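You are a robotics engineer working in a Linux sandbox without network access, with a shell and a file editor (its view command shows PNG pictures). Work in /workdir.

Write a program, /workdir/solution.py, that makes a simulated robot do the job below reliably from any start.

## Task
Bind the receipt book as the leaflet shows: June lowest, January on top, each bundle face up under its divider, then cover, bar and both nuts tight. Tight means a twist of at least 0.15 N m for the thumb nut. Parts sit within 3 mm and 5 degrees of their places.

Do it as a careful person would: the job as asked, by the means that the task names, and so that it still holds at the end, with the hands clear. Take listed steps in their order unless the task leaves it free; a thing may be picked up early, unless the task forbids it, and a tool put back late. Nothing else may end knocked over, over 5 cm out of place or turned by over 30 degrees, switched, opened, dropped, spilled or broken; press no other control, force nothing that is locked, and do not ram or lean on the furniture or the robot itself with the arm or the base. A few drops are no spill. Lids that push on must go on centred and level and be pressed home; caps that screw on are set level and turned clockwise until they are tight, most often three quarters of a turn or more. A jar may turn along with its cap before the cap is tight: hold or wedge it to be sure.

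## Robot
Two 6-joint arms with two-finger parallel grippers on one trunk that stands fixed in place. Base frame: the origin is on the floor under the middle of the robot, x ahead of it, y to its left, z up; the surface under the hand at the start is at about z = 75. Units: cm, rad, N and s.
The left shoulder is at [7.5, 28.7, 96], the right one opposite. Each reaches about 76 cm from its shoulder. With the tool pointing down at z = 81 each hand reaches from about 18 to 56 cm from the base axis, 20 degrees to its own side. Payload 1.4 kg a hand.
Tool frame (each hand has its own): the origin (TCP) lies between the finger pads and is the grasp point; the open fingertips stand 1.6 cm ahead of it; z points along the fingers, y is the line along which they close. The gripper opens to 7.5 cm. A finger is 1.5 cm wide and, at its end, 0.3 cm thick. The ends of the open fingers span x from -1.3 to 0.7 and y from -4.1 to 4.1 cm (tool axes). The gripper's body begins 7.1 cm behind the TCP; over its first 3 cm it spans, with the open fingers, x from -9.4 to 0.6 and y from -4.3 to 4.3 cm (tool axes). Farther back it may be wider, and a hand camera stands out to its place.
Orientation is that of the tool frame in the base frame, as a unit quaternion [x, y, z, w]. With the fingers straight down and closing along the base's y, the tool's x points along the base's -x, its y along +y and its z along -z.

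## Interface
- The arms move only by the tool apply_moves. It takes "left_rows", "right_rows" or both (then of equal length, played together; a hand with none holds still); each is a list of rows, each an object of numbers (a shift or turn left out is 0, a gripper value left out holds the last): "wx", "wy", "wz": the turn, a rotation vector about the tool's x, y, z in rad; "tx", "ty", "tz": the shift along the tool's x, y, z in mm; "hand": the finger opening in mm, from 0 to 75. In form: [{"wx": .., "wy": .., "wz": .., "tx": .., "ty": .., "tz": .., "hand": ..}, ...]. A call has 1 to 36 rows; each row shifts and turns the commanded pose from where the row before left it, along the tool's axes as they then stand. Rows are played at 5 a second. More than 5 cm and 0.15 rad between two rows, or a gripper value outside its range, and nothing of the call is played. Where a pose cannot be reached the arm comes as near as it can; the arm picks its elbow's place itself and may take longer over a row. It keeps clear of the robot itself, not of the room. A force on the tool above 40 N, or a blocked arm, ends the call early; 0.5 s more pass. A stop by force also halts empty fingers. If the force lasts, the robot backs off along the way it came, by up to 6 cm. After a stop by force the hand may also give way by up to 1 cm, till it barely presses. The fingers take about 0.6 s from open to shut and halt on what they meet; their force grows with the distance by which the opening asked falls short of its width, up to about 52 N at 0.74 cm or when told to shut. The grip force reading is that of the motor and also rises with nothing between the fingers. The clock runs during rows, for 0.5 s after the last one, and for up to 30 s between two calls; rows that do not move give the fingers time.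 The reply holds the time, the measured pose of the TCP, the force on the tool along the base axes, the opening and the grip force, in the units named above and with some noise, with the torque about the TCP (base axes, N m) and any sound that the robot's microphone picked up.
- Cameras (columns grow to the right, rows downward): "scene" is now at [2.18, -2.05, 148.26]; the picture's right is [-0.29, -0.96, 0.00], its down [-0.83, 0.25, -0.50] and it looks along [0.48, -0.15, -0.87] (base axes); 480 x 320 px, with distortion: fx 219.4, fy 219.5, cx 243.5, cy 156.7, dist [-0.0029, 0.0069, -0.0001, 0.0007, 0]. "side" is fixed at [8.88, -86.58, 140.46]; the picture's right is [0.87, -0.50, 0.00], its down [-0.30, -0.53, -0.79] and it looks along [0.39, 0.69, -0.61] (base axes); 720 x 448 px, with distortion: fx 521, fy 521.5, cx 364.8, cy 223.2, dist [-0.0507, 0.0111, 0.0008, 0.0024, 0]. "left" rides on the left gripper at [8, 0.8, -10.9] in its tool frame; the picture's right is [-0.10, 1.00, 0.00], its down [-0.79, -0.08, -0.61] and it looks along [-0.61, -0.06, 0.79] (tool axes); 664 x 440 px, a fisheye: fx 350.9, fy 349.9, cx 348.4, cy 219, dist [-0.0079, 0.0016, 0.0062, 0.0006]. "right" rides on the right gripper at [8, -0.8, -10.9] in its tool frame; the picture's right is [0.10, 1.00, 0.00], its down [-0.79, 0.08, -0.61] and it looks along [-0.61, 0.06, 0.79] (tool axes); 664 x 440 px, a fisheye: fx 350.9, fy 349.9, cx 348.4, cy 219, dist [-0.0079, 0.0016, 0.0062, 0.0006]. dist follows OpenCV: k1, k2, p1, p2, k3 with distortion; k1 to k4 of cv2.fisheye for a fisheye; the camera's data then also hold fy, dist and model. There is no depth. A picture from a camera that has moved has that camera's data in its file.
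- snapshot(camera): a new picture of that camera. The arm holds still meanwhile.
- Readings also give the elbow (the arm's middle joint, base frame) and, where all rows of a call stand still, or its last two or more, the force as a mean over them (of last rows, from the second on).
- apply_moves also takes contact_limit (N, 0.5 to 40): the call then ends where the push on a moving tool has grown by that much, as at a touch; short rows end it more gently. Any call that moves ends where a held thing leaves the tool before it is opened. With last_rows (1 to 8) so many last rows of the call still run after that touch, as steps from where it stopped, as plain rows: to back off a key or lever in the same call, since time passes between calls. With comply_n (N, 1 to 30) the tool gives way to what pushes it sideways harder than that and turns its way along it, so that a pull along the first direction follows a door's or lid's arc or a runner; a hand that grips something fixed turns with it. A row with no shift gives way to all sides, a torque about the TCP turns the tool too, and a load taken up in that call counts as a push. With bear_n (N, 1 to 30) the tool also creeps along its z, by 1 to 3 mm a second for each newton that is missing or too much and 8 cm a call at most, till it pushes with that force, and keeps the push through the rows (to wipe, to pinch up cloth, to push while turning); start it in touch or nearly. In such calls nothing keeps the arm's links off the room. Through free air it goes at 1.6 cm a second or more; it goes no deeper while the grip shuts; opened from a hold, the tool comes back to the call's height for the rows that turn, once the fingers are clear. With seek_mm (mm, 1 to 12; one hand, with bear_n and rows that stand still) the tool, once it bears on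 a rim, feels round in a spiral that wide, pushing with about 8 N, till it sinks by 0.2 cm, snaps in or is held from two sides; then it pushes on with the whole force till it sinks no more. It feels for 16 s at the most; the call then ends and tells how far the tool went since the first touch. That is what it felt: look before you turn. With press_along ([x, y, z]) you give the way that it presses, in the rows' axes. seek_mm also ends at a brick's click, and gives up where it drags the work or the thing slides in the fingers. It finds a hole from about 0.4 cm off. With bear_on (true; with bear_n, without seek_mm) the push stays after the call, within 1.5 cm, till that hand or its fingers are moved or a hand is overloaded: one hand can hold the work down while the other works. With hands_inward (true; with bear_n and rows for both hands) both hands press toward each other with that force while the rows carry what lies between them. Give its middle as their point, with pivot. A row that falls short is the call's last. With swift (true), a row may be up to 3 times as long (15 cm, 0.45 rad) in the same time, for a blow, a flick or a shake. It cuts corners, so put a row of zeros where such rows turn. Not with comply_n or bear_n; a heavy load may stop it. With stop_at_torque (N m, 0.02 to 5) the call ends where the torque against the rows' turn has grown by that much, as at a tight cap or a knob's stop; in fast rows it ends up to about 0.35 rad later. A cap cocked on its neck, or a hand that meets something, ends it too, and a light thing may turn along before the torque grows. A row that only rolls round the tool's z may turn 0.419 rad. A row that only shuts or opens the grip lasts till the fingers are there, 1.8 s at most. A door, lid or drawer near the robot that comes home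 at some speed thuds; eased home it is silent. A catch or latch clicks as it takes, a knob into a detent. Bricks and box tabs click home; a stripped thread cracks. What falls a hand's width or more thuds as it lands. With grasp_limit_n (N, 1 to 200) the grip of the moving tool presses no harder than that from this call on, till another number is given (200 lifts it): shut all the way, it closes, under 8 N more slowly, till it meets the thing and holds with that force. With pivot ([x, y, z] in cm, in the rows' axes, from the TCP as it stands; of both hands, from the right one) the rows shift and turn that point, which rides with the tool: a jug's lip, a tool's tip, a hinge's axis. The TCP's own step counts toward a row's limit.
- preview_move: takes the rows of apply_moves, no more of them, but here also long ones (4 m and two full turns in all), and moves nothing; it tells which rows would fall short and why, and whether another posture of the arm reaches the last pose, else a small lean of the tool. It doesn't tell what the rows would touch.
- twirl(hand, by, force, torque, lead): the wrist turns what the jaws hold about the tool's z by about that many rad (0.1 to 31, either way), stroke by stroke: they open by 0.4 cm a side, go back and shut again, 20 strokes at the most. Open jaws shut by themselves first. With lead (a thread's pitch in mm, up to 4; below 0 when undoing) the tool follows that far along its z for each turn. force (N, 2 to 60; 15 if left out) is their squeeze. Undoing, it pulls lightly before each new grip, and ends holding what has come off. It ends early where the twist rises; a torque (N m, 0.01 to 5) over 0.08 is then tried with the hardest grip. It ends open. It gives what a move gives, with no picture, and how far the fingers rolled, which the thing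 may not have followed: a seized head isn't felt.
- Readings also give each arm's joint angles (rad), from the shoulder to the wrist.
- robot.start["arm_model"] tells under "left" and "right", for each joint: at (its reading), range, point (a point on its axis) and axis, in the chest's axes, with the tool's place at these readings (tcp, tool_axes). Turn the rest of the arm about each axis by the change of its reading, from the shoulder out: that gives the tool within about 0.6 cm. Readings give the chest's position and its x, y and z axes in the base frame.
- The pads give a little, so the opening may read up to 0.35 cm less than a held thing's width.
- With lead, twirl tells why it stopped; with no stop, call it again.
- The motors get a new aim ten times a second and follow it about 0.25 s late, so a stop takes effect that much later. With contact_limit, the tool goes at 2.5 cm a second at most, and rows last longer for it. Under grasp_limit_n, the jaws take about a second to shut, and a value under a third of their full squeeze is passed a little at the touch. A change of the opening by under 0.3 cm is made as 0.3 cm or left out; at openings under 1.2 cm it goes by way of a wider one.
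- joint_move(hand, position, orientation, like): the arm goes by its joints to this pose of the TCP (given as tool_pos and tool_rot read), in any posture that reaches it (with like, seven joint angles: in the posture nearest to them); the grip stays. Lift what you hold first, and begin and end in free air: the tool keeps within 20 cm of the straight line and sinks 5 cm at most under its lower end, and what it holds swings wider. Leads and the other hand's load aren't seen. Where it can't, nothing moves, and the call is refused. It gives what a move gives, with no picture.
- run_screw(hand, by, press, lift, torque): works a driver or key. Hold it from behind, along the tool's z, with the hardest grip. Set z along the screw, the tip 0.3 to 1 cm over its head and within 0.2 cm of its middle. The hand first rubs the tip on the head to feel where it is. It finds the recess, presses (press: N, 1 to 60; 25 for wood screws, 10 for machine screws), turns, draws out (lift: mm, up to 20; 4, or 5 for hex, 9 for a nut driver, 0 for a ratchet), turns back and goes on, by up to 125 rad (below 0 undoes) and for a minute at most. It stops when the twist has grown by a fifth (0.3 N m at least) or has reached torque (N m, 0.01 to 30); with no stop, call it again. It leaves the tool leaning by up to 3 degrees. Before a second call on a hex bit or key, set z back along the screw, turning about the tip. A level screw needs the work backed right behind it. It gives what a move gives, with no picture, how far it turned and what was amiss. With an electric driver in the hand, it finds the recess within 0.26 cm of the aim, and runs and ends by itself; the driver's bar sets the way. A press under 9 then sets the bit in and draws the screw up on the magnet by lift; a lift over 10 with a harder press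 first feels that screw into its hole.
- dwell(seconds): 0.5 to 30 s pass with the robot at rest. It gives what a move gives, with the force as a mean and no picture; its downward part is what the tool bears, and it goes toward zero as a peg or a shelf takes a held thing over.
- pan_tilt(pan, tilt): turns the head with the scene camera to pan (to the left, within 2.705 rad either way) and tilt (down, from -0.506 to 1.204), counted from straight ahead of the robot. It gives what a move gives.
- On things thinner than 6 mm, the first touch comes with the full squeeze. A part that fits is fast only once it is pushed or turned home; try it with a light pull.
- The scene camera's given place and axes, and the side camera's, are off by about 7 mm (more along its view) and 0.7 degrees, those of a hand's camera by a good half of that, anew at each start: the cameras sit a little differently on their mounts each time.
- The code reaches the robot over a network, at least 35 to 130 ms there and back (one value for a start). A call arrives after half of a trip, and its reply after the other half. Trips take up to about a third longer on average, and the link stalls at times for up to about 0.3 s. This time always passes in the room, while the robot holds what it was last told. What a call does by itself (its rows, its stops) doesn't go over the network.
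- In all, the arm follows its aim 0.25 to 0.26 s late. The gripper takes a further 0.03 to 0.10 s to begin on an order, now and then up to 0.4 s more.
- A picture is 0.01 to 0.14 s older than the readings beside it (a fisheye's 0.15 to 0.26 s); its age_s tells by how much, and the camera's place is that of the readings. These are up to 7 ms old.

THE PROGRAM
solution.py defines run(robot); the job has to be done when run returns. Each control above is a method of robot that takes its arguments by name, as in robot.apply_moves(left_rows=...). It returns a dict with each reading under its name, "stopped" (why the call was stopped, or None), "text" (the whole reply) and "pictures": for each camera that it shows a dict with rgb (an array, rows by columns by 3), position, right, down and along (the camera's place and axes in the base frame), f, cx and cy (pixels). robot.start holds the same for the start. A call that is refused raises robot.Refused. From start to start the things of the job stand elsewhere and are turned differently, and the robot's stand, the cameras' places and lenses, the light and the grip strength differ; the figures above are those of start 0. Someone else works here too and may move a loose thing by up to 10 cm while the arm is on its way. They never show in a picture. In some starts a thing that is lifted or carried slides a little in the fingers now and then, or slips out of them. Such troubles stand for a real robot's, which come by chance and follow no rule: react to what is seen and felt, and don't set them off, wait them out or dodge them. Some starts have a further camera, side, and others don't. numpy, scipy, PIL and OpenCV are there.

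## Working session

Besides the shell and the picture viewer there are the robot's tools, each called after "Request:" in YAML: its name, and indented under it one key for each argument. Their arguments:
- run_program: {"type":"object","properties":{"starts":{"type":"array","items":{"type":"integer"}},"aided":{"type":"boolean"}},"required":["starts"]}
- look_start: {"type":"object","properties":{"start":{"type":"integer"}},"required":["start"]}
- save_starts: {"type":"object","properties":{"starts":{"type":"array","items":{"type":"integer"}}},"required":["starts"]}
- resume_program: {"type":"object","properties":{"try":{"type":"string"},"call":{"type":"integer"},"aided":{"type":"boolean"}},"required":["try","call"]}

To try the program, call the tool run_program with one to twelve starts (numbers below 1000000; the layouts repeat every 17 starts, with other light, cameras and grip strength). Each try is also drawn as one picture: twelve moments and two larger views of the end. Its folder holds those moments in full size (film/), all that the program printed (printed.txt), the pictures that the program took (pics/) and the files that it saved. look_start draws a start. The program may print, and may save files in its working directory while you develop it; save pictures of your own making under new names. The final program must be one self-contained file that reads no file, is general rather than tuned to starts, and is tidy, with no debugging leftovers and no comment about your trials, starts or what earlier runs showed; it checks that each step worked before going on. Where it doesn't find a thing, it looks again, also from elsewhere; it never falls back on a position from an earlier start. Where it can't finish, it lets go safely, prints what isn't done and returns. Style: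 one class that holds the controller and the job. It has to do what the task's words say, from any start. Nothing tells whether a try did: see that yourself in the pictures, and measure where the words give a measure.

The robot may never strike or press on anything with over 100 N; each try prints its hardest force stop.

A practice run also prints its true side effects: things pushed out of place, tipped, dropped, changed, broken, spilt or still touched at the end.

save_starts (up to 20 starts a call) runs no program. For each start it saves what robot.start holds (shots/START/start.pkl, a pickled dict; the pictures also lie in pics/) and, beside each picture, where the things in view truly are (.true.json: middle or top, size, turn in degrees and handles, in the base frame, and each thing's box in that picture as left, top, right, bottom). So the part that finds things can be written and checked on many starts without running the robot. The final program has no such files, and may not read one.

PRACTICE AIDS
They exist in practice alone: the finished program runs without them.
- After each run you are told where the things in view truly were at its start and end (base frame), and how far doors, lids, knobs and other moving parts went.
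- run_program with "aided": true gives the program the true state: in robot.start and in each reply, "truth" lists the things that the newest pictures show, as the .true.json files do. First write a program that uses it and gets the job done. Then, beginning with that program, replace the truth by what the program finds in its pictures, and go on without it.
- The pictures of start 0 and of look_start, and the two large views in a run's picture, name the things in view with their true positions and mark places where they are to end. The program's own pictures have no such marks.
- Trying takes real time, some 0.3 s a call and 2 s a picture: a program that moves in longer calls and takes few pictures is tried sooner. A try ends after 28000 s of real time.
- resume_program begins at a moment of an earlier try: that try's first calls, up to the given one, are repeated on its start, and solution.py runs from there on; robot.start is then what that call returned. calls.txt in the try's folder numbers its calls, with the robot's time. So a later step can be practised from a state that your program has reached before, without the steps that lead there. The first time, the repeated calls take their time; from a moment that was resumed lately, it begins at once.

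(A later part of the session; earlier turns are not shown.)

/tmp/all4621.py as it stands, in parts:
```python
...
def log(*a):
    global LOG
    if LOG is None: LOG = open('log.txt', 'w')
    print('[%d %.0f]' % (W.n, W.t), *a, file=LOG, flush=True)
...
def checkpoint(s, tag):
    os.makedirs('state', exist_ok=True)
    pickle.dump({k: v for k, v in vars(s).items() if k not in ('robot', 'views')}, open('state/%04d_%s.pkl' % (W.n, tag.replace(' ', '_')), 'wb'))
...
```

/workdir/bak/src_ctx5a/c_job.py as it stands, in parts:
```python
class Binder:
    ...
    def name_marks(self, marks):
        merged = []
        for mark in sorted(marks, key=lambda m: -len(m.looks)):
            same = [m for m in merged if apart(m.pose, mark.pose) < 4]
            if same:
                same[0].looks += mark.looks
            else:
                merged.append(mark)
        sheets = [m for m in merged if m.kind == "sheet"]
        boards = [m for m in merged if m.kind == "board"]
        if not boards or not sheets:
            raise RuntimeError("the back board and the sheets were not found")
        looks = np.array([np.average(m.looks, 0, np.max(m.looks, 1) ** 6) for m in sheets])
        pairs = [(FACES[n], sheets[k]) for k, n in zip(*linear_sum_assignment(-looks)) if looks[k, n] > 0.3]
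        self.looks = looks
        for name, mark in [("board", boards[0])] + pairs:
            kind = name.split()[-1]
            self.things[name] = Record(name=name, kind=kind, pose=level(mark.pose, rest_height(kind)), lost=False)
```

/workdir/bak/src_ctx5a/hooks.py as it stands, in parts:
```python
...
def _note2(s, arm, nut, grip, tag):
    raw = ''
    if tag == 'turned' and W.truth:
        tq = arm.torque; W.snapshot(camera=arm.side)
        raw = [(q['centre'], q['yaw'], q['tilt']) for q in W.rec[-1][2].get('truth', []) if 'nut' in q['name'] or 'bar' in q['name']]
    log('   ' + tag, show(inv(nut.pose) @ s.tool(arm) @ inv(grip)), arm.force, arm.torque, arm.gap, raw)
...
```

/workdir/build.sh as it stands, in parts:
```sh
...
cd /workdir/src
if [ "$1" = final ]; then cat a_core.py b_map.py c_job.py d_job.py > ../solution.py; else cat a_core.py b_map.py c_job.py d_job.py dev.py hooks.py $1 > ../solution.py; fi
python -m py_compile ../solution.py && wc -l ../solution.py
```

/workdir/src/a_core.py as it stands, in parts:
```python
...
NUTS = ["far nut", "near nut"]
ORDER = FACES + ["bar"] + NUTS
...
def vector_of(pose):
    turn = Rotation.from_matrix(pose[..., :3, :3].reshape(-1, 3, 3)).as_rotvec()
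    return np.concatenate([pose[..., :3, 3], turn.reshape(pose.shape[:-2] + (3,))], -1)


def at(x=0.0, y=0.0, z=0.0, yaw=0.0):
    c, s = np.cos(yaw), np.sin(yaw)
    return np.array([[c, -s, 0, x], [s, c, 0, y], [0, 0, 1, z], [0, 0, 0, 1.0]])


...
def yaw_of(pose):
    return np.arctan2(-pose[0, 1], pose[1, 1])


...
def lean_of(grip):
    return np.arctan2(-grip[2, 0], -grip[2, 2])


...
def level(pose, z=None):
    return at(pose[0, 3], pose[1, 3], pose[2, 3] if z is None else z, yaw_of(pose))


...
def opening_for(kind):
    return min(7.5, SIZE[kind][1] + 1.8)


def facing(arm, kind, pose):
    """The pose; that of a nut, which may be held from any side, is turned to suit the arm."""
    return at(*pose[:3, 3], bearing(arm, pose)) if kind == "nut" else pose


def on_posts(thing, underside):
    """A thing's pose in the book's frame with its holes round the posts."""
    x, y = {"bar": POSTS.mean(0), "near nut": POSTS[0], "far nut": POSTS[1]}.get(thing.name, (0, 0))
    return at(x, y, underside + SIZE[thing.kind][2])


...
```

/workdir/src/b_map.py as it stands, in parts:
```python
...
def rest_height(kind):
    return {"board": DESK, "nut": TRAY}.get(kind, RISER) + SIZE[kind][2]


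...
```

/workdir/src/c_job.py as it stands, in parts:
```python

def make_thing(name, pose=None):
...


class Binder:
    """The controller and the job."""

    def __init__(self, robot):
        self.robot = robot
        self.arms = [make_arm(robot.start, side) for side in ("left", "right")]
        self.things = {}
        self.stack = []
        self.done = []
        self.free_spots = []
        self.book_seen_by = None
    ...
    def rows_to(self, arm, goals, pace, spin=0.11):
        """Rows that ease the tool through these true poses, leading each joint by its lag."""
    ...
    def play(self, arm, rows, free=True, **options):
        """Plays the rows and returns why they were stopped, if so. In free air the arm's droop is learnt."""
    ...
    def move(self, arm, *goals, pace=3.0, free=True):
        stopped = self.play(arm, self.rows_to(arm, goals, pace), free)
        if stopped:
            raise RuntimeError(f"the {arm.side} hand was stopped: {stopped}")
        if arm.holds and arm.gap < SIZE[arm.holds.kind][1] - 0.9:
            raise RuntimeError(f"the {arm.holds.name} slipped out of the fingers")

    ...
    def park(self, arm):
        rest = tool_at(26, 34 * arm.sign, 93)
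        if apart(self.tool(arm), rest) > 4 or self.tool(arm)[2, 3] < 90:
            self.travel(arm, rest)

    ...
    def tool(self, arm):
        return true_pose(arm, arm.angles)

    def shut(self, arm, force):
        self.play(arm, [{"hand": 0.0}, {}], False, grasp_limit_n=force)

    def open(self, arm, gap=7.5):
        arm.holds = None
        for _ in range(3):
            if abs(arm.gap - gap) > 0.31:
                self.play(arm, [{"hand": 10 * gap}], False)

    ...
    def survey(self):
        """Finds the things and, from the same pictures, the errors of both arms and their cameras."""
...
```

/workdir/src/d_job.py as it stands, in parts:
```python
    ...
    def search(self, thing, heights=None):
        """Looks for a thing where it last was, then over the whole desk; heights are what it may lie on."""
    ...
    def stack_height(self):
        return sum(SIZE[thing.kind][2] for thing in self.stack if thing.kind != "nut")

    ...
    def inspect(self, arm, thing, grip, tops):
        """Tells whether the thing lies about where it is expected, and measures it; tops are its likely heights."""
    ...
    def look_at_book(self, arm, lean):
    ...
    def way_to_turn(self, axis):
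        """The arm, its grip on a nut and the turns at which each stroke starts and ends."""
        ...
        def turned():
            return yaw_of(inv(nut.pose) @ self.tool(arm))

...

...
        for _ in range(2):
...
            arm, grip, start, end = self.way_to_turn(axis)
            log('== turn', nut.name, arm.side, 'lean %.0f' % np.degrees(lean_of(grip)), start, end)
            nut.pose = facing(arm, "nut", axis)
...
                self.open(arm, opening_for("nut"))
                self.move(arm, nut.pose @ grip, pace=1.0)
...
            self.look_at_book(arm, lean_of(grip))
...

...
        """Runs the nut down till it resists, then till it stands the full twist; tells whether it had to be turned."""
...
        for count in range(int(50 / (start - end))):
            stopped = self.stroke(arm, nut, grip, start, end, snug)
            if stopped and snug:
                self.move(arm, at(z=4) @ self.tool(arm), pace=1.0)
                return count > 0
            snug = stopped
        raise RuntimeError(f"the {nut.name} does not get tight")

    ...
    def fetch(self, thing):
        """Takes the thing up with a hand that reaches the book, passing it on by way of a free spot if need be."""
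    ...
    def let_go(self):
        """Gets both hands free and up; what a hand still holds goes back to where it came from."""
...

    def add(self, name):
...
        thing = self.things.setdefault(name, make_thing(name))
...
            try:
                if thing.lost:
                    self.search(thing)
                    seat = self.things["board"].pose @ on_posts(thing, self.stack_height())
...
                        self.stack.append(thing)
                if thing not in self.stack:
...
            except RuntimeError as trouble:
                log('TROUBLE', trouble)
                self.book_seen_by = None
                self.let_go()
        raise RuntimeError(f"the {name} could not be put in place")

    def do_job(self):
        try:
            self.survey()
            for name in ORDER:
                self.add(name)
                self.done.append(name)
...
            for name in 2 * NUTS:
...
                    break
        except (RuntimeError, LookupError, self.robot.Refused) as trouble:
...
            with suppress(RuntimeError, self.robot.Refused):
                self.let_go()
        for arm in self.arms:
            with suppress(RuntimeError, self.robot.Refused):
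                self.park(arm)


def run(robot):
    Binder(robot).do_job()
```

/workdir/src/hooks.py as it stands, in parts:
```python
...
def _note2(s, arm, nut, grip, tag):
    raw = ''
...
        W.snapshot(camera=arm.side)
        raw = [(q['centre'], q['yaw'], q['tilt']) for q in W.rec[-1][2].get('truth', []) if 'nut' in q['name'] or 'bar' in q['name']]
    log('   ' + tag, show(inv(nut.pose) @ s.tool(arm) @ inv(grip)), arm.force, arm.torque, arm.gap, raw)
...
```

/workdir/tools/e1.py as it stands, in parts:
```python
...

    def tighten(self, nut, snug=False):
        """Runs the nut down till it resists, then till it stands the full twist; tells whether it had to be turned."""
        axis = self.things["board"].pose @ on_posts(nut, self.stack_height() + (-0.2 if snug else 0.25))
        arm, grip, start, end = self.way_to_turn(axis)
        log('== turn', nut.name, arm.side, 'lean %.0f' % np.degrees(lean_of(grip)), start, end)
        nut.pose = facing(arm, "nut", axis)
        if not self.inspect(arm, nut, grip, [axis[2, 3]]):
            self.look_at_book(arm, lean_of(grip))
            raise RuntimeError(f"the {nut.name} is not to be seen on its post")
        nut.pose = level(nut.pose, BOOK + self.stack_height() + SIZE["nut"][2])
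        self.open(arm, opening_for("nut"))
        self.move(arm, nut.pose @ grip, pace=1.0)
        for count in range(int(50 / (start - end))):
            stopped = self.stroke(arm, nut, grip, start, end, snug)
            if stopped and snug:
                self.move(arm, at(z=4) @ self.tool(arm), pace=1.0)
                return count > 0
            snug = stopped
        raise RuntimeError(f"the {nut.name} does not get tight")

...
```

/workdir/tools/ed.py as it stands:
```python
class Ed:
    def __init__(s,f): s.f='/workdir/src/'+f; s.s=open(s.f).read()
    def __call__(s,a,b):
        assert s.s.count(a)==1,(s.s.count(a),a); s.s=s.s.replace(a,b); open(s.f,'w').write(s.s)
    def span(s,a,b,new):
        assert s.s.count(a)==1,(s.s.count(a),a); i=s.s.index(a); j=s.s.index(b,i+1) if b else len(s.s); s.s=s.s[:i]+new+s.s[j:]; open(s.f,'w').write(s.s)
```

View /workdir/v/a.png

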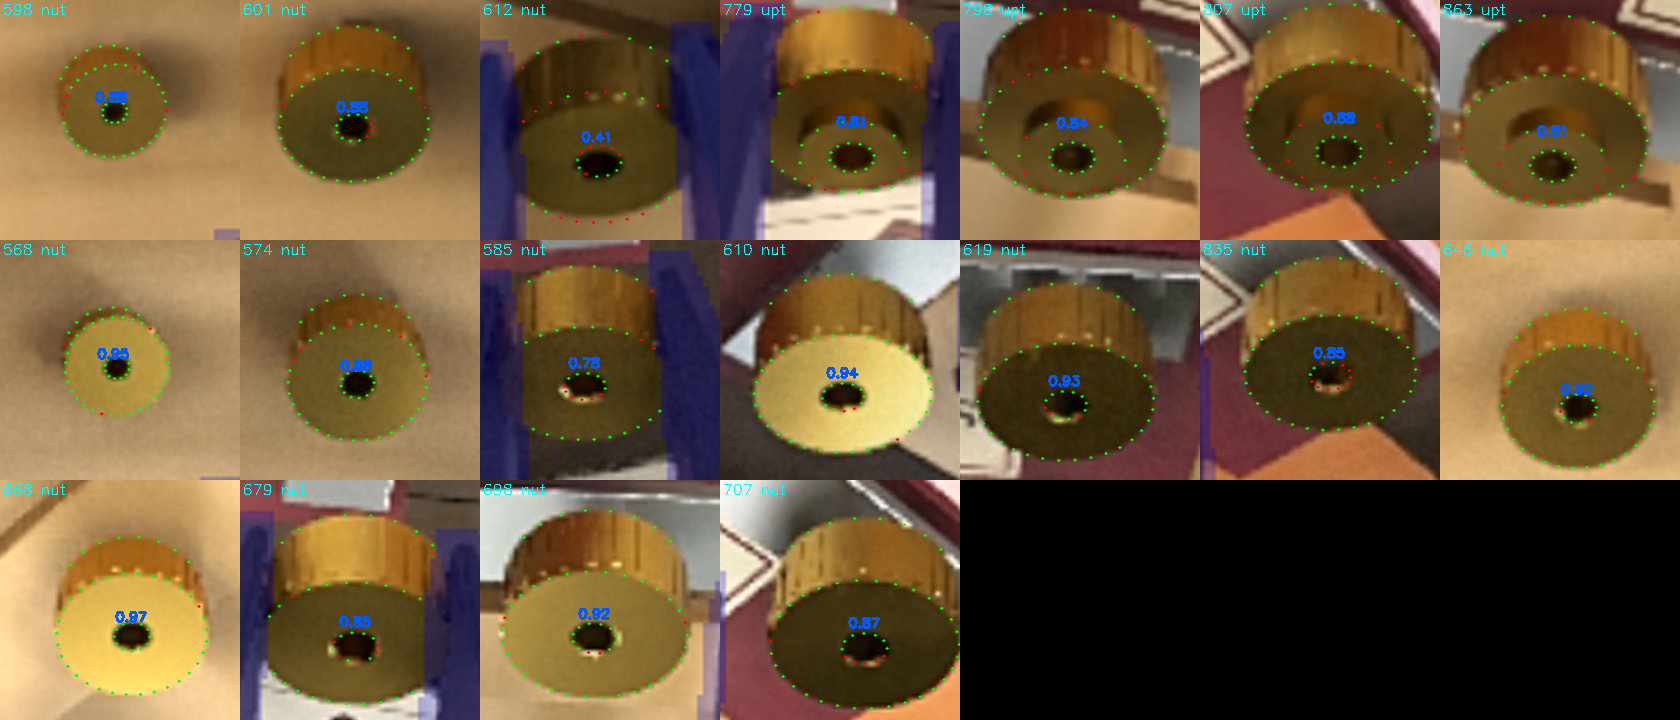

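```bash
cd /workdir && cat > tools/e3.py <<'E'
from ed import Ed
a=Ed('a_core.py'); b=Ed('b_map.py'); c=Ed('c_job.py'); d=Ed('d_job.py'); h=Ed('hooks.py')
d.span('''    def tighten(self, nut, snug=False):''','''        for count in range(int(50''','''    def reach_for_nut(self, nut, rise):
        """Brings the open fingers round a nut on its post, which stands about rise above the bar."""
        for _ in range(2):
            axis = self.things["board"].pose @ on_posts(nut, self.stack_height() + rise)
            arm, grip, start, end = self.way_to_turn(axis)
            log('== turn', nut.name, arm.side, 'lean %.0f' % np.degrees(lean_of(grip)), start, end)
            nut.pose = facing(arm, "nut", axis)
            if self.inspect(arm, nut, grip, [axis[2, 3]]):
                nut.pose = level(nut.pose, axis[2, 3] - rise)
                self.open(arm, opening_for("nut"))
                self.move(arm, nut.pose @ grip, pace=1.0)
                return arm, grip, start, end
            self.look_at_book(arm, lean_of(grip))
        self.stack.remove(nut)
        nut.lost = True
        raise RuntimeError(f"the {nut.name} is not on its post")

    def tighten(self, nut):
        """Runs the nut down till it resists, then till it stands the full twist; tells whether it had to be turned."""
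        snug = nut.name in self.done
        arm, grip, start, end = self.reach_for_nut(nut, -0.2 if snug else 0.25)
''')
d.span('''    def add(self, name):''','''def run(robot)''','''    def add(self, name):
        """Puts a thing in its place on the book, starting over when a step does not work; tells if it was not there yet."""
        thing = self.things.setdefault(name, Thing(name))
        for _ in range(7):
            try:
                if thing.lost:
                    self.search(thing)
                    seat = self.things["board"].pose @ on_posts(thing, self.stack_height())
                    if (abs(vector_of(inv(seat) @ thing.pose)) < [0.6, 0.4, 0.7, 0.06, 0.06, 0.06]).all():
                        self.stack.append(thing)
                if thing not in self.stack:
                    (self.set_nut if thing.kind == "nut" else self.lay_on_stack)(self.fetch(thing))
                return thing.kind != "nut" or self.tighten(thing)
            except RuntimeError as trouble:
                log('TROUBLE', trouble)
                self.book_seen_by = None
                self.let_go()
        raise RuntimeError(f"the {name} could not be put in place")

    def do_job(self):
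        try:
            self.survey()
            for name in ORDER:
                self.add(name)
                self.done.append(name)
            # The second nut squeezes the stack further, which may leave the first one slack.
            for name in 2 * NUTS:
                if not self.add(name):
                    break
        except (RuntimeError, LookupError, self.robot.Refused) as trouble:
            left = [name for name in ORDER if name not in self.done] or ["last check of the nuts"]
            print(f"Stopped: {trouble}. Not done: {', '.join(left)}.")
            with suppress(RuntimeError, self.robot.Refused):
                self.let_go()
        for arm in self.arms:
            with suppress(RuntimeError, self.robot.Refused):
                self.park(arm)


''')
c.span('''            kind = name.split()[-1]
            self.things[name]''',None,'''            self.things[name] = Thing(name, level(mark.pose, rest_height(name.split()[-1])))
''')
c('''

class Binder:''','''

def Thing(name, pose=None):
    return Record(name=name, kind=name.split()[-1], pose=pose, origin=pose, lost=pose is None, misses=0)


class Binder:''')
c.s=c.s.replace('Thing(','make_thing('); open(c.f,'w').write(c.s)
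d.s=d.s.replace('Thing(','make_thing('); open(d.f,'w').write(d.s)
h("""    if tag == 'turned' and W.truth:
        tq = arm.torque; W.snapshot(camera=arm.side)""","""    s.count = getattr(s, 'count', 0) + (tag == 'turned')
    if tag == 'turned' and W.truth and (s.count % 3 == 1 or W.last.get('stopped') or s.done[-1:] == ['near nut']):
        W.snapshot(camera=arm.side)""")
E
cd tools && python e3.py && cd .. && cat > src/m_strip.py <<'E'
def main(W):
    s = Binder(W); s.do_job(); log('END')
    if s.done[-1:] != ['near nut']: return
    checkpoint(s, 'end')
    nut = s.things['far nut']; arm, grip, start, end = s.reach_for_nut(nut, -.2); mid = (start + end) / 2
    def held(turn, depth=0.0): return nut.pose @ at(z=-depth, yaw=turn) @ grip
    for press, torque in ((4.5, .45), (4.5, .7), (2.5, .7), (0, .7)):
        s.move(arm, held(mid + .3)); s.shut(arm, 200); s.move(arm, held(mid + .3, press), pace=.8, free=False); log('TEST', press, torque); s.note2(arm, nut, grip, 'pressed')
        for turn in np.arange(.22, -.2, -.08):
            st = s.play(arm, s.rows_to(arm, [held(mid + turn, press)], 1., .02), False); s.note2(arm, nut, grip, 'step')
            if abs(arm.torque[2]) > torque: break
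        s.note2(arm, nut, grip, 'turned')
        s.move(arm, held(yaw_of(inv(nut.pose) @ s.tool(arm))), pace=.8, free=False); s.open(arm, 4.3)
    s.let_go()
E
./build.sh m_strip.py
```

```text
1358 ../solution.py
```

Request:
run_program:
  starts: [17,30,3,25,19,11]
  aided: true

```text
start 17: the program ran to its end; ended at 1424 s after 1006 calls; force stops 0; side effects: none; picture: runs/015_start17/film.png
truly, at the start (base frame, cm): posted back board middle [50.5, -12.0, 79.7], turned -90.0 degrees; purple receipt bundle middle [39.2, 9.9, 77.1], turned -93.0 degrees; purple divider middle [54.6, -33.3, 76.8], turned -90.0 degrees; blue receipt bundle middle [55.1, 0.7, 77.1], turned -93.0 degrees; blue divider middle [38.2, -24.9, 76.8], turned -90.0 degrees; green receipt bundle middle [39.6, 18.3, 77.1], turned -93.0 degrees; green divider middle [54.6, -41.7, 76.8], turned -90.0 degrees; yellow receipt bundle middle [56.0, 17.4, 77.1], turned -93.0 degrees; yellow divider middle [38.2, -41.7, 76.8], turned -90.0 degrees; orange receipt bundle middle [38.8, 1.5, 77.1], turned -93.0 degrees; orange divider middle [54.6, -24.9, 76.8], turned -90.0 degrees; pink receipt bundle middle [55.5, 9.1, 77.1], turned -93.0 degrees; pink divider middle [38.2, -33.3, 76.8], turned -90.0 degrees; book cover middle [55.2, -50.1, 76.9], turned -90.0 degrees; press bar middle [38.8, -50.1, 76.9], turned -90.0 degrees; thumb nut middle [43.2, 26.5, 76.6], turned -93.0 degrees
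truly, at the end (base frame, cm): posted back board middle [51.5, -9.2, 79.7], turned -92.0 degrees; purple receipt bundle middle [52.0, -9.1, 76.2], turned -92.0 degrees; purple divider middle [51.3, -9.2, 76.8], turned -92.0 degrees; blue receipt bundle middle [52.0, -9.2, 77.3], turned -91.0 degrees; blue divider middle [51.3, -9.2, 77.9], turned -92.0 degrees; green receipt bundle middle [51.9, -9.1, 78.4], turned -92.0 degrees; green divider middle [51.3, -9.2, 79.0], turned -92.0 degrees; yellow receipt bundle middle [52.0, -9.2, 79.5], turned -92.0 degrees; yellow divider middle [51.3, -9.2, 80.1], turned -92.0 degrees; orange receipt bundle middle [52.0, -9.2, 80.6], turned -92.0 degrees; orange divider middle [51.3, -9.2, 81.2], turned -92.0 degrees; pink receipt bundle middle [52.0, -9.2, 81.7], turned -92.0 degrees; pink divider middle [51.3, -9.2, 82.3], turned -92.0 degrees; book cover middle [52.0, -9.2, 82.5], turned -92.0 degrees; press bar middle [52.1, -7.4, 82.9], turned -92.0 degrees; thumb nut middle [56.0, -7.5, 83.9], turned 139.0 degrees
Stopped: the cover was not found. Not done: far nut, near nut.

start 30: the program ran to its end; ended at 1406 s after 993 calls; force stops 0; side effects: none; picture: runs/015_start30/film.png
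truly, at the start (base frame, cm): posted back board middle [45.5, -2.0, 79.7], turned -90.0 degrees; purple receipt bundle middle [34.9, 19.3, 77.1], turned -91.0 degrees; purple divider middle [49.6, -23.3, 76.8], turned -90.0 degrees; blue receipt bundle middle [51.2, 10.7, 77.1], turned -91.0 degrees; blue divider middle [33.2, -14.9, 76.8], turned -90.0 degrees; green receipt bundle middle [35.0, 27.7, 77.1], turned -91.0 degrees; green divider middle [49.6, -31.7, 76.8], turned -90.0 degrees; yellow receipt bundle middle [51.4, 27.5, 77.1], turned -91.0 degrees; yellow divider middle [33.2, -31.7, 76.8], turned -90.0 degrees; orange receipt bundle middle [34.8, 10.9, 77.1], turned -91.0 degrees; orange divider middle [49.6, -14.9, 76.8], turned -90.0 degrees; pink receipt bundle middle [51.3, 19.1, 77.1], turned -91.0 degrees; pink divider middle [33.2, -23.3, 76.8], turned -90.0 degrees; book cover middle [50.2, -40.1, 76.9], turned -90.0 degrees; press bar middle [33.8, -40.1, 76.9], turned -90.0 degrees; thumb nut middle [57.3, 35.3, 76.6], turned 128.0 degrees
truly, at the end (base frame, cm): posted back board middle [45.4, 1.2, 79.7], turned -110.0 degrees; purple receipt bundle middle [45.9, 0.9, 76.2], turned -110.0 degrees; purple divider middle [45.2, 1.2, 76.8], turned -111.0 degrees; blue receipt bundle middle [45.7, 1.0, 77.3], turned -110.0 degrees; blue divider middle [45.3, 1.2, 77.9], turned -110.0 degrees; green receipt bundle middle [45.8, 1.0, 78.4], turned -110.0 degrees; green divider middle [45.2, 1.2, 78.9], turned -110.0 degrees; yellow receipt bundle middle [45.8, 1.0, 79.4], turned -111.0 degrees; yellow divider middle [45.3, 1.2, 80.0], turned -111.0 degrees; orange receipt bundle middle [45.8, 1.0, 80.5], turned -110.0 degrees; orange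 divider middle [45.2, 1.2, 81.1], turned -110.0 degrees; pink receipt bundle middle [45.9, 1.0, 81.6], turned -111.0 degrees; pink divider middle [45.3, 1.2, 82.2], turned -111.0 degrees; book cover middle [45.8, 1.1, 82.5], turned -110.0 degrees; press bar middle [46.5, 2.7, 82.8], turned -110.0 degrees; thumb nut middle [57.3, 35.3, 76.6], turned 128.0 degrees
Stopped: the cover was not found. Not done: near nut.

start 3: the program ran to its end; ended at 3174 s after 1737 calls; force stops 0; side effects: none; picture: runs/015_start3/film.png
truly, at the start (base frame, cm): posted back board middle [45.5, -7.0, 79.7], turned -90.0 degrees; purple receipt bundle middle [33.8, 14.3, 77.1], turned -90.0 degrees; purple divider middle [49.6, -28.3, 76.8], turned -90.0 degrees; blue receipt bundle middle [50.2, 5.9, 77.1], turned -90.0 degrees; blue divider middle [33.2, -19.9, 76.8], turned -90.0 degrees; green receipt bundle middle [33.8, 22.7, 77.1], turned -90.0 degrees; green divider middle [49.6, -36.7, 76.8], turned -90.0 degrees; yellow receipt bundle middle [50.2, 22.7, 77.1], turned -90.0 degrees; yellow divider middle [33.2, -36.7, 76.8], turned -90.0 degrees; orange receipt bundle middle [33.8, 5.9, 77.1], turned -90.0 degrees; orange divider middle [49.6, -19.9, 76.8], turned -90.0 degrees; pink receipt bundle middle [50.2, 14.3, 77.1], turned -90.0 degrees; pink divider middle [33.2, -28.3, 76.8], turned -90.0 degrees; book cover middle [50.2, -45.1, 76.9], turned -90.0 degrees; press bar middle [33.8, -45.1, 76.9], turned -90.0 degrees; thumb nut middle [37.0, 31.1, 76.6], turned -90.0 degrees
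truly, at the end (base frame, cm): posted back board middle [45.1, -4.1, 79.7], turned -99.0 degrees; purple receipt bundle middle [45.7, -4.1, 76.2], turned -99.0 degrees; purple divider middle [44.9, -4.2, 76.8], turned -99.0 degrees; blue receipt bundle middle [45.6, -4.1, 77.3], turned -99.0 degrees; blue divider middle [44.9, -4.1, 77.8], turned -99.0 degrees; green receipt bundle middle [45.6, -4.2, 78.4], turned -99.0 degrees; green divider middle [44.9, -4.1, 78.9], turned -99.0 degrees; yellow receipt bundle middle [45.6, -4.2, 79.4], turned -99.0 degrees; yellow divider middle [44.9, -4.1, 80.0], turned -99.0 degrees; orange receipt bundle middle [45.5, -4.2, 80.5], turned -99.0 degrees; orange divider middle [45.0, -4.1, 81.1], turned -99.0 degrees; pink receipt bundle middle [45.6, -4.2, 81.6], turned -99.0 degrees; pink divider middle [45.0, -4.1, 82.2], turned -100.0 degrees; book cover middle [45.6, -4.2, 82.5], turned -99.0 degrees; press bar middle [45.8, -2.4, 82.8], turned -99.0 degrees; thumb nut middle [42.0, -1.8, 83.9], turned 111.0 degrees
TypeError: cannot unpack non-iterable types.SimpleNamespace object

start 25: the program ran to its end; ended at 2015 s after 1350 calls; force stops 0; side effects: none; picture: runs/015_start25/film.png
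truly, at the start (base frame, cm): posted back board middle [40.5, 3.0, 79.7], turned -90.0 degrees; purple receipt bundle middle [28.2, 25.7, 77.1], turned -95.0 degrees; purple divider middle [44.6, -18.3, 76.8], turned -90.0 degrees; blue receipt bundle middle [43.8, 15.9, 77.1], turned -95.0 degrees; blue divider middle [28.2, -9.9, 76.8], turned -90.0 degrees; green receipt bundle middle [28.9, 34.1, 77.1], turned -95.0 degrees; green divider middle [44.6, -26.7, 76.8], turned -90.0 degrees; yellow receipt bundle middle [45.3, 32.6, 77.1], turned -95.0 degrees; yellow divider middle [28.2, -26.7, 76.8], turned -90.0 degrees; orange receipt bundle middle [27.4, 17.3, 77.1], turned -95.0 degrees; orange divider middle [44.6, -9.9, 76.8], turned -90.0 degrees; pink receipt bundle middle [44.5, 24.2, 77.1], turned -95.0 degrees; pink divider middle [28.2, -18.3, 76.8], turned -90.0 degrees; book cover middle [45.2, -35.1, 76.9], turned -90.0 degrees; press bar middle [28.8, -35.1, 76.9], turned -90.0 degrees; thumb nut middle [32.9, 42.2, 76.6], turned -95.0 degrees
truly, at the end (base frame, cm): posted back board middle [40.8, 6.0, 79.7], turned -121.0 degrees; purple receipt bundle middle [41.3, 5.7, 76.2], turned -121.0 degrees; purple divider middle [40.8, 6.0, 76.8], turned -121.0 degrees; blue receipt bundle middle [41.2, 5.7, 77.3], turned -121.0 degrees; blue divider middle [40.7, 6.0, 77.8], turned -120.0 degrees; green receipt bundle middle [41.3, 5.8, 78.4], turned -121.0 degrees; green divider middle [40.7, 6.1, 78.9], turned -121.0 degrees; yellow receipt bundle middle [41.1, 5.6, 79.4], turned -121.0 degrees; yellow divider middle [40.6, 5.9, 79.9], turned -121.0 degrees; orange receipt bundle middle [41.1, 5.6, 80.4], turned -121.0 degrees; orange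 divider middle [40.6, 5.9, 81.0], turned -121.0 degrees; pink receipt bundle middle [41.2, 5.6, 81.5], turned -121.0 degrees; pink divider middle [40.6, 6.1, 82.1], turned -121.0 degrees; book cover middle [41.2, 5.8, 82.4], turned -121.0 degrees; press bar middle [42.1, 7.3, 82.8], turned -121.0 degrees; thumb nut middle [38.7, 9.3, 83.8], turned 81.0 degrees

start 19: the program ran to its end; ended at 1813 s after 1202 calls; force stops 0; side effects: none; picture: runs/015_start19/film.png
truly, at the start (base frame, cm): posted back board middle [40.5, -7.0, 79.7], turned -90.0 degrees; purple receipt bundle middle [28.0, 13.9, 77.1], turned -90.0 degrees; purple divider middle [44.6, -28.3, 76.8], turned -90.0 degrees; blue receipt bundle middle [44.4, 5.4, 77.1], turned -90.0 degrees; blue divider middle [28.2, -19.9, 76.8], turned -90.0 degrees; green receipt bundle middle [28.0, 22.3, 77.1], turned -90.0 degrees; green divider middle [44.6, -36.7, 76.8], turned -90.0 degrees; yellow receipt bundle middle [44.4, 22.2, 77.1], turned -90.0 degrees; yellow divider middle [28.2, -36.7, 76.8], turned -90.0 degrees; orange receipt bundle middle [28.0, 5.5, 77.1], turned -90.0 degrees; orange divider middle [44.6, -19.9, 76.8], turned -90.0 degrees; pink receipt bundle middle [44.4, 13.8, 77.1], turned -90.0 degrees; pink divider middle [28.2, -28.3, 76.8], turned -90.0 degrees; book cover middle [45.2, -45.1, 76.9], turned -90.0 degrees; press bar middle [28.8, -45.1, 76.9], turned -90.0 degrees; thumb nut middle [31.3, 30.7, 76.6], turned -90.0 degrees
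truly, at the end (base frame, cm): posted back board middle [40.5, -4.5, 79.7], turned -114.0 degrees; purple receipt bundle middle [41.0, -4.6, 76.2], turned -114.0 degrees; purple divider middle [40.5, -4.5, 76.8], turned -114.0 degrees; blue receipt bundle middle [41.0, -4.7, 77.3], turned -114.0 degrees; blue divider middle [40.4, -4.4, 77.8], turned -114.0 degrees; green receipt bundle middle [40.9, -4.7, 78.3], turned -114.0 degrees; green divider middle [40.5, -4.5, 78.9], turned -114.0 degrees; yellow receipt bundle middle [40.9, -4.6, 79.4], turned -114.0 degrees; yellow divider middle [40.4, -4.3, 79.9], turned -114.0 degrees; orange receipt bundle middle [41.0, -4.6, 80.4], turned -114.0 degrees; orange divider middle [40.4, -4.3, 81.0], turned -114.0 degrees; pink receipt bundle middle [41.0, -4.7, 81.5], turned -114.0 degrees; pink divider middle [40.5, -4.4, 82.1], turned -114.0 degrees; book cover middle [40.9, -4.6, 82.4], turned -114.0 degrees; press bar middle [41.8, -3.0, 82.8], turned -114.0 degrees; thumb nut middle [45.4, -4.7, 83.8], turned -149.0 degrees

start 11: the program ran to its end; ended at 877 s after 715 calls; force stops 0; side effects: none; picture: runs/015_start11/film.png
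truly, at the start (base frame, cm): posted back board middle [40.5, -12.0, 79.7], turned -90.0 degrees; purple receipt bundle middle [28.8, 9.3, 77.1], turned -90.0 degrees; purple divider middle [44.6, -33.3, 76.8], turned -90.0 degrees; blue receipt bundle middle [45.2, 0.9, 77.1], turned -90.0 degrees; blue divider middle [28.2, -24.9, 76.8], turned -90.0 degrees; green receipt bundle middle [28.8, 17.7, 77.1], turned -90.0 degrees; green divider middle [44.6, -41.7, 76.8], turned -90.0 degrees; yellow receipt bundle middle [45.2, 17.7, 77.1], turned -90.0 degrees; yellow divider middle [28.2, -41.7, 76.8], turned -90.0 degrees; orange receipt bundle middle [28.8, 0.9, 77.1], turned -90.0 degrees; orange divider middle [44.6, -24.9, 76.8], turned -90.0 degrees; pink receipt bundle middle [45.2, 9.3, 77.1], turned -90.0 degrees; pink divider middle [28.2, -33.3, 76.8], turned -90.0 degrees; book cover middle [45.2, -50.1, 76.9], turned -90.0 degrees; press bar middle [28.8, -50.1, 76.9], turned -90.0 degrees; thumb nut middle [32.0, 26.1, 76.6], turned -90.0 degrees
truly, at the end (base frame, cm): posted back board middle [40.6, -11.9, 79.7], turned -90.0 degrees; purple receipt bundle middle [41.1, -11.8, 76.2], turned -90.0 degrees; purple divider middle [40.6, -11.9, 76.8], turned -90.0 degrees; blue receipt bundle middle [41.2, -11.8, 77.3], turned -90.0 degrees; blue divider middle [40.5, -11.9, 77.9], turned -90.0 degrees; green receipt bundle middle [41.1, -11.9, 78.4], turned -90.0 degrees; green divider middle [40.6, -11.9, 79.0], turned -90.0 degrees; yellow receipt bundle middle [41.2, -11.8, 79.5], turned -90.0 degrees; yellow divider middle [32.1, -32.9, 77.0], turned -90.0 degrees; orange receipt bundle middle [28.8, 0.9, 77.1], turned -90.0 degrees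; orange divider middle [44.6, -24.9, 76.8], turned -90.0 degrees; pink receipt bundle middle [45.2, 9.3, 77.1], turned -90.0 degrees; pink divider middle [28.6, -32.9, 76.8], turned -89.0 degrees; book cover middle [45.2, -50.1, 76.9], turned -90.0 degrees; press bar middle [28.8, -50.1, 76.9], turned -90.0 degrees; thumb nut middle [32.0, 26.1, 76.6], turned -90.0 degrees
Stopped: the March divider could not be put in place. Not done: March divider, February bundle, February divider, January bundle, January divider, cover, bar, far nut, near nut.
```

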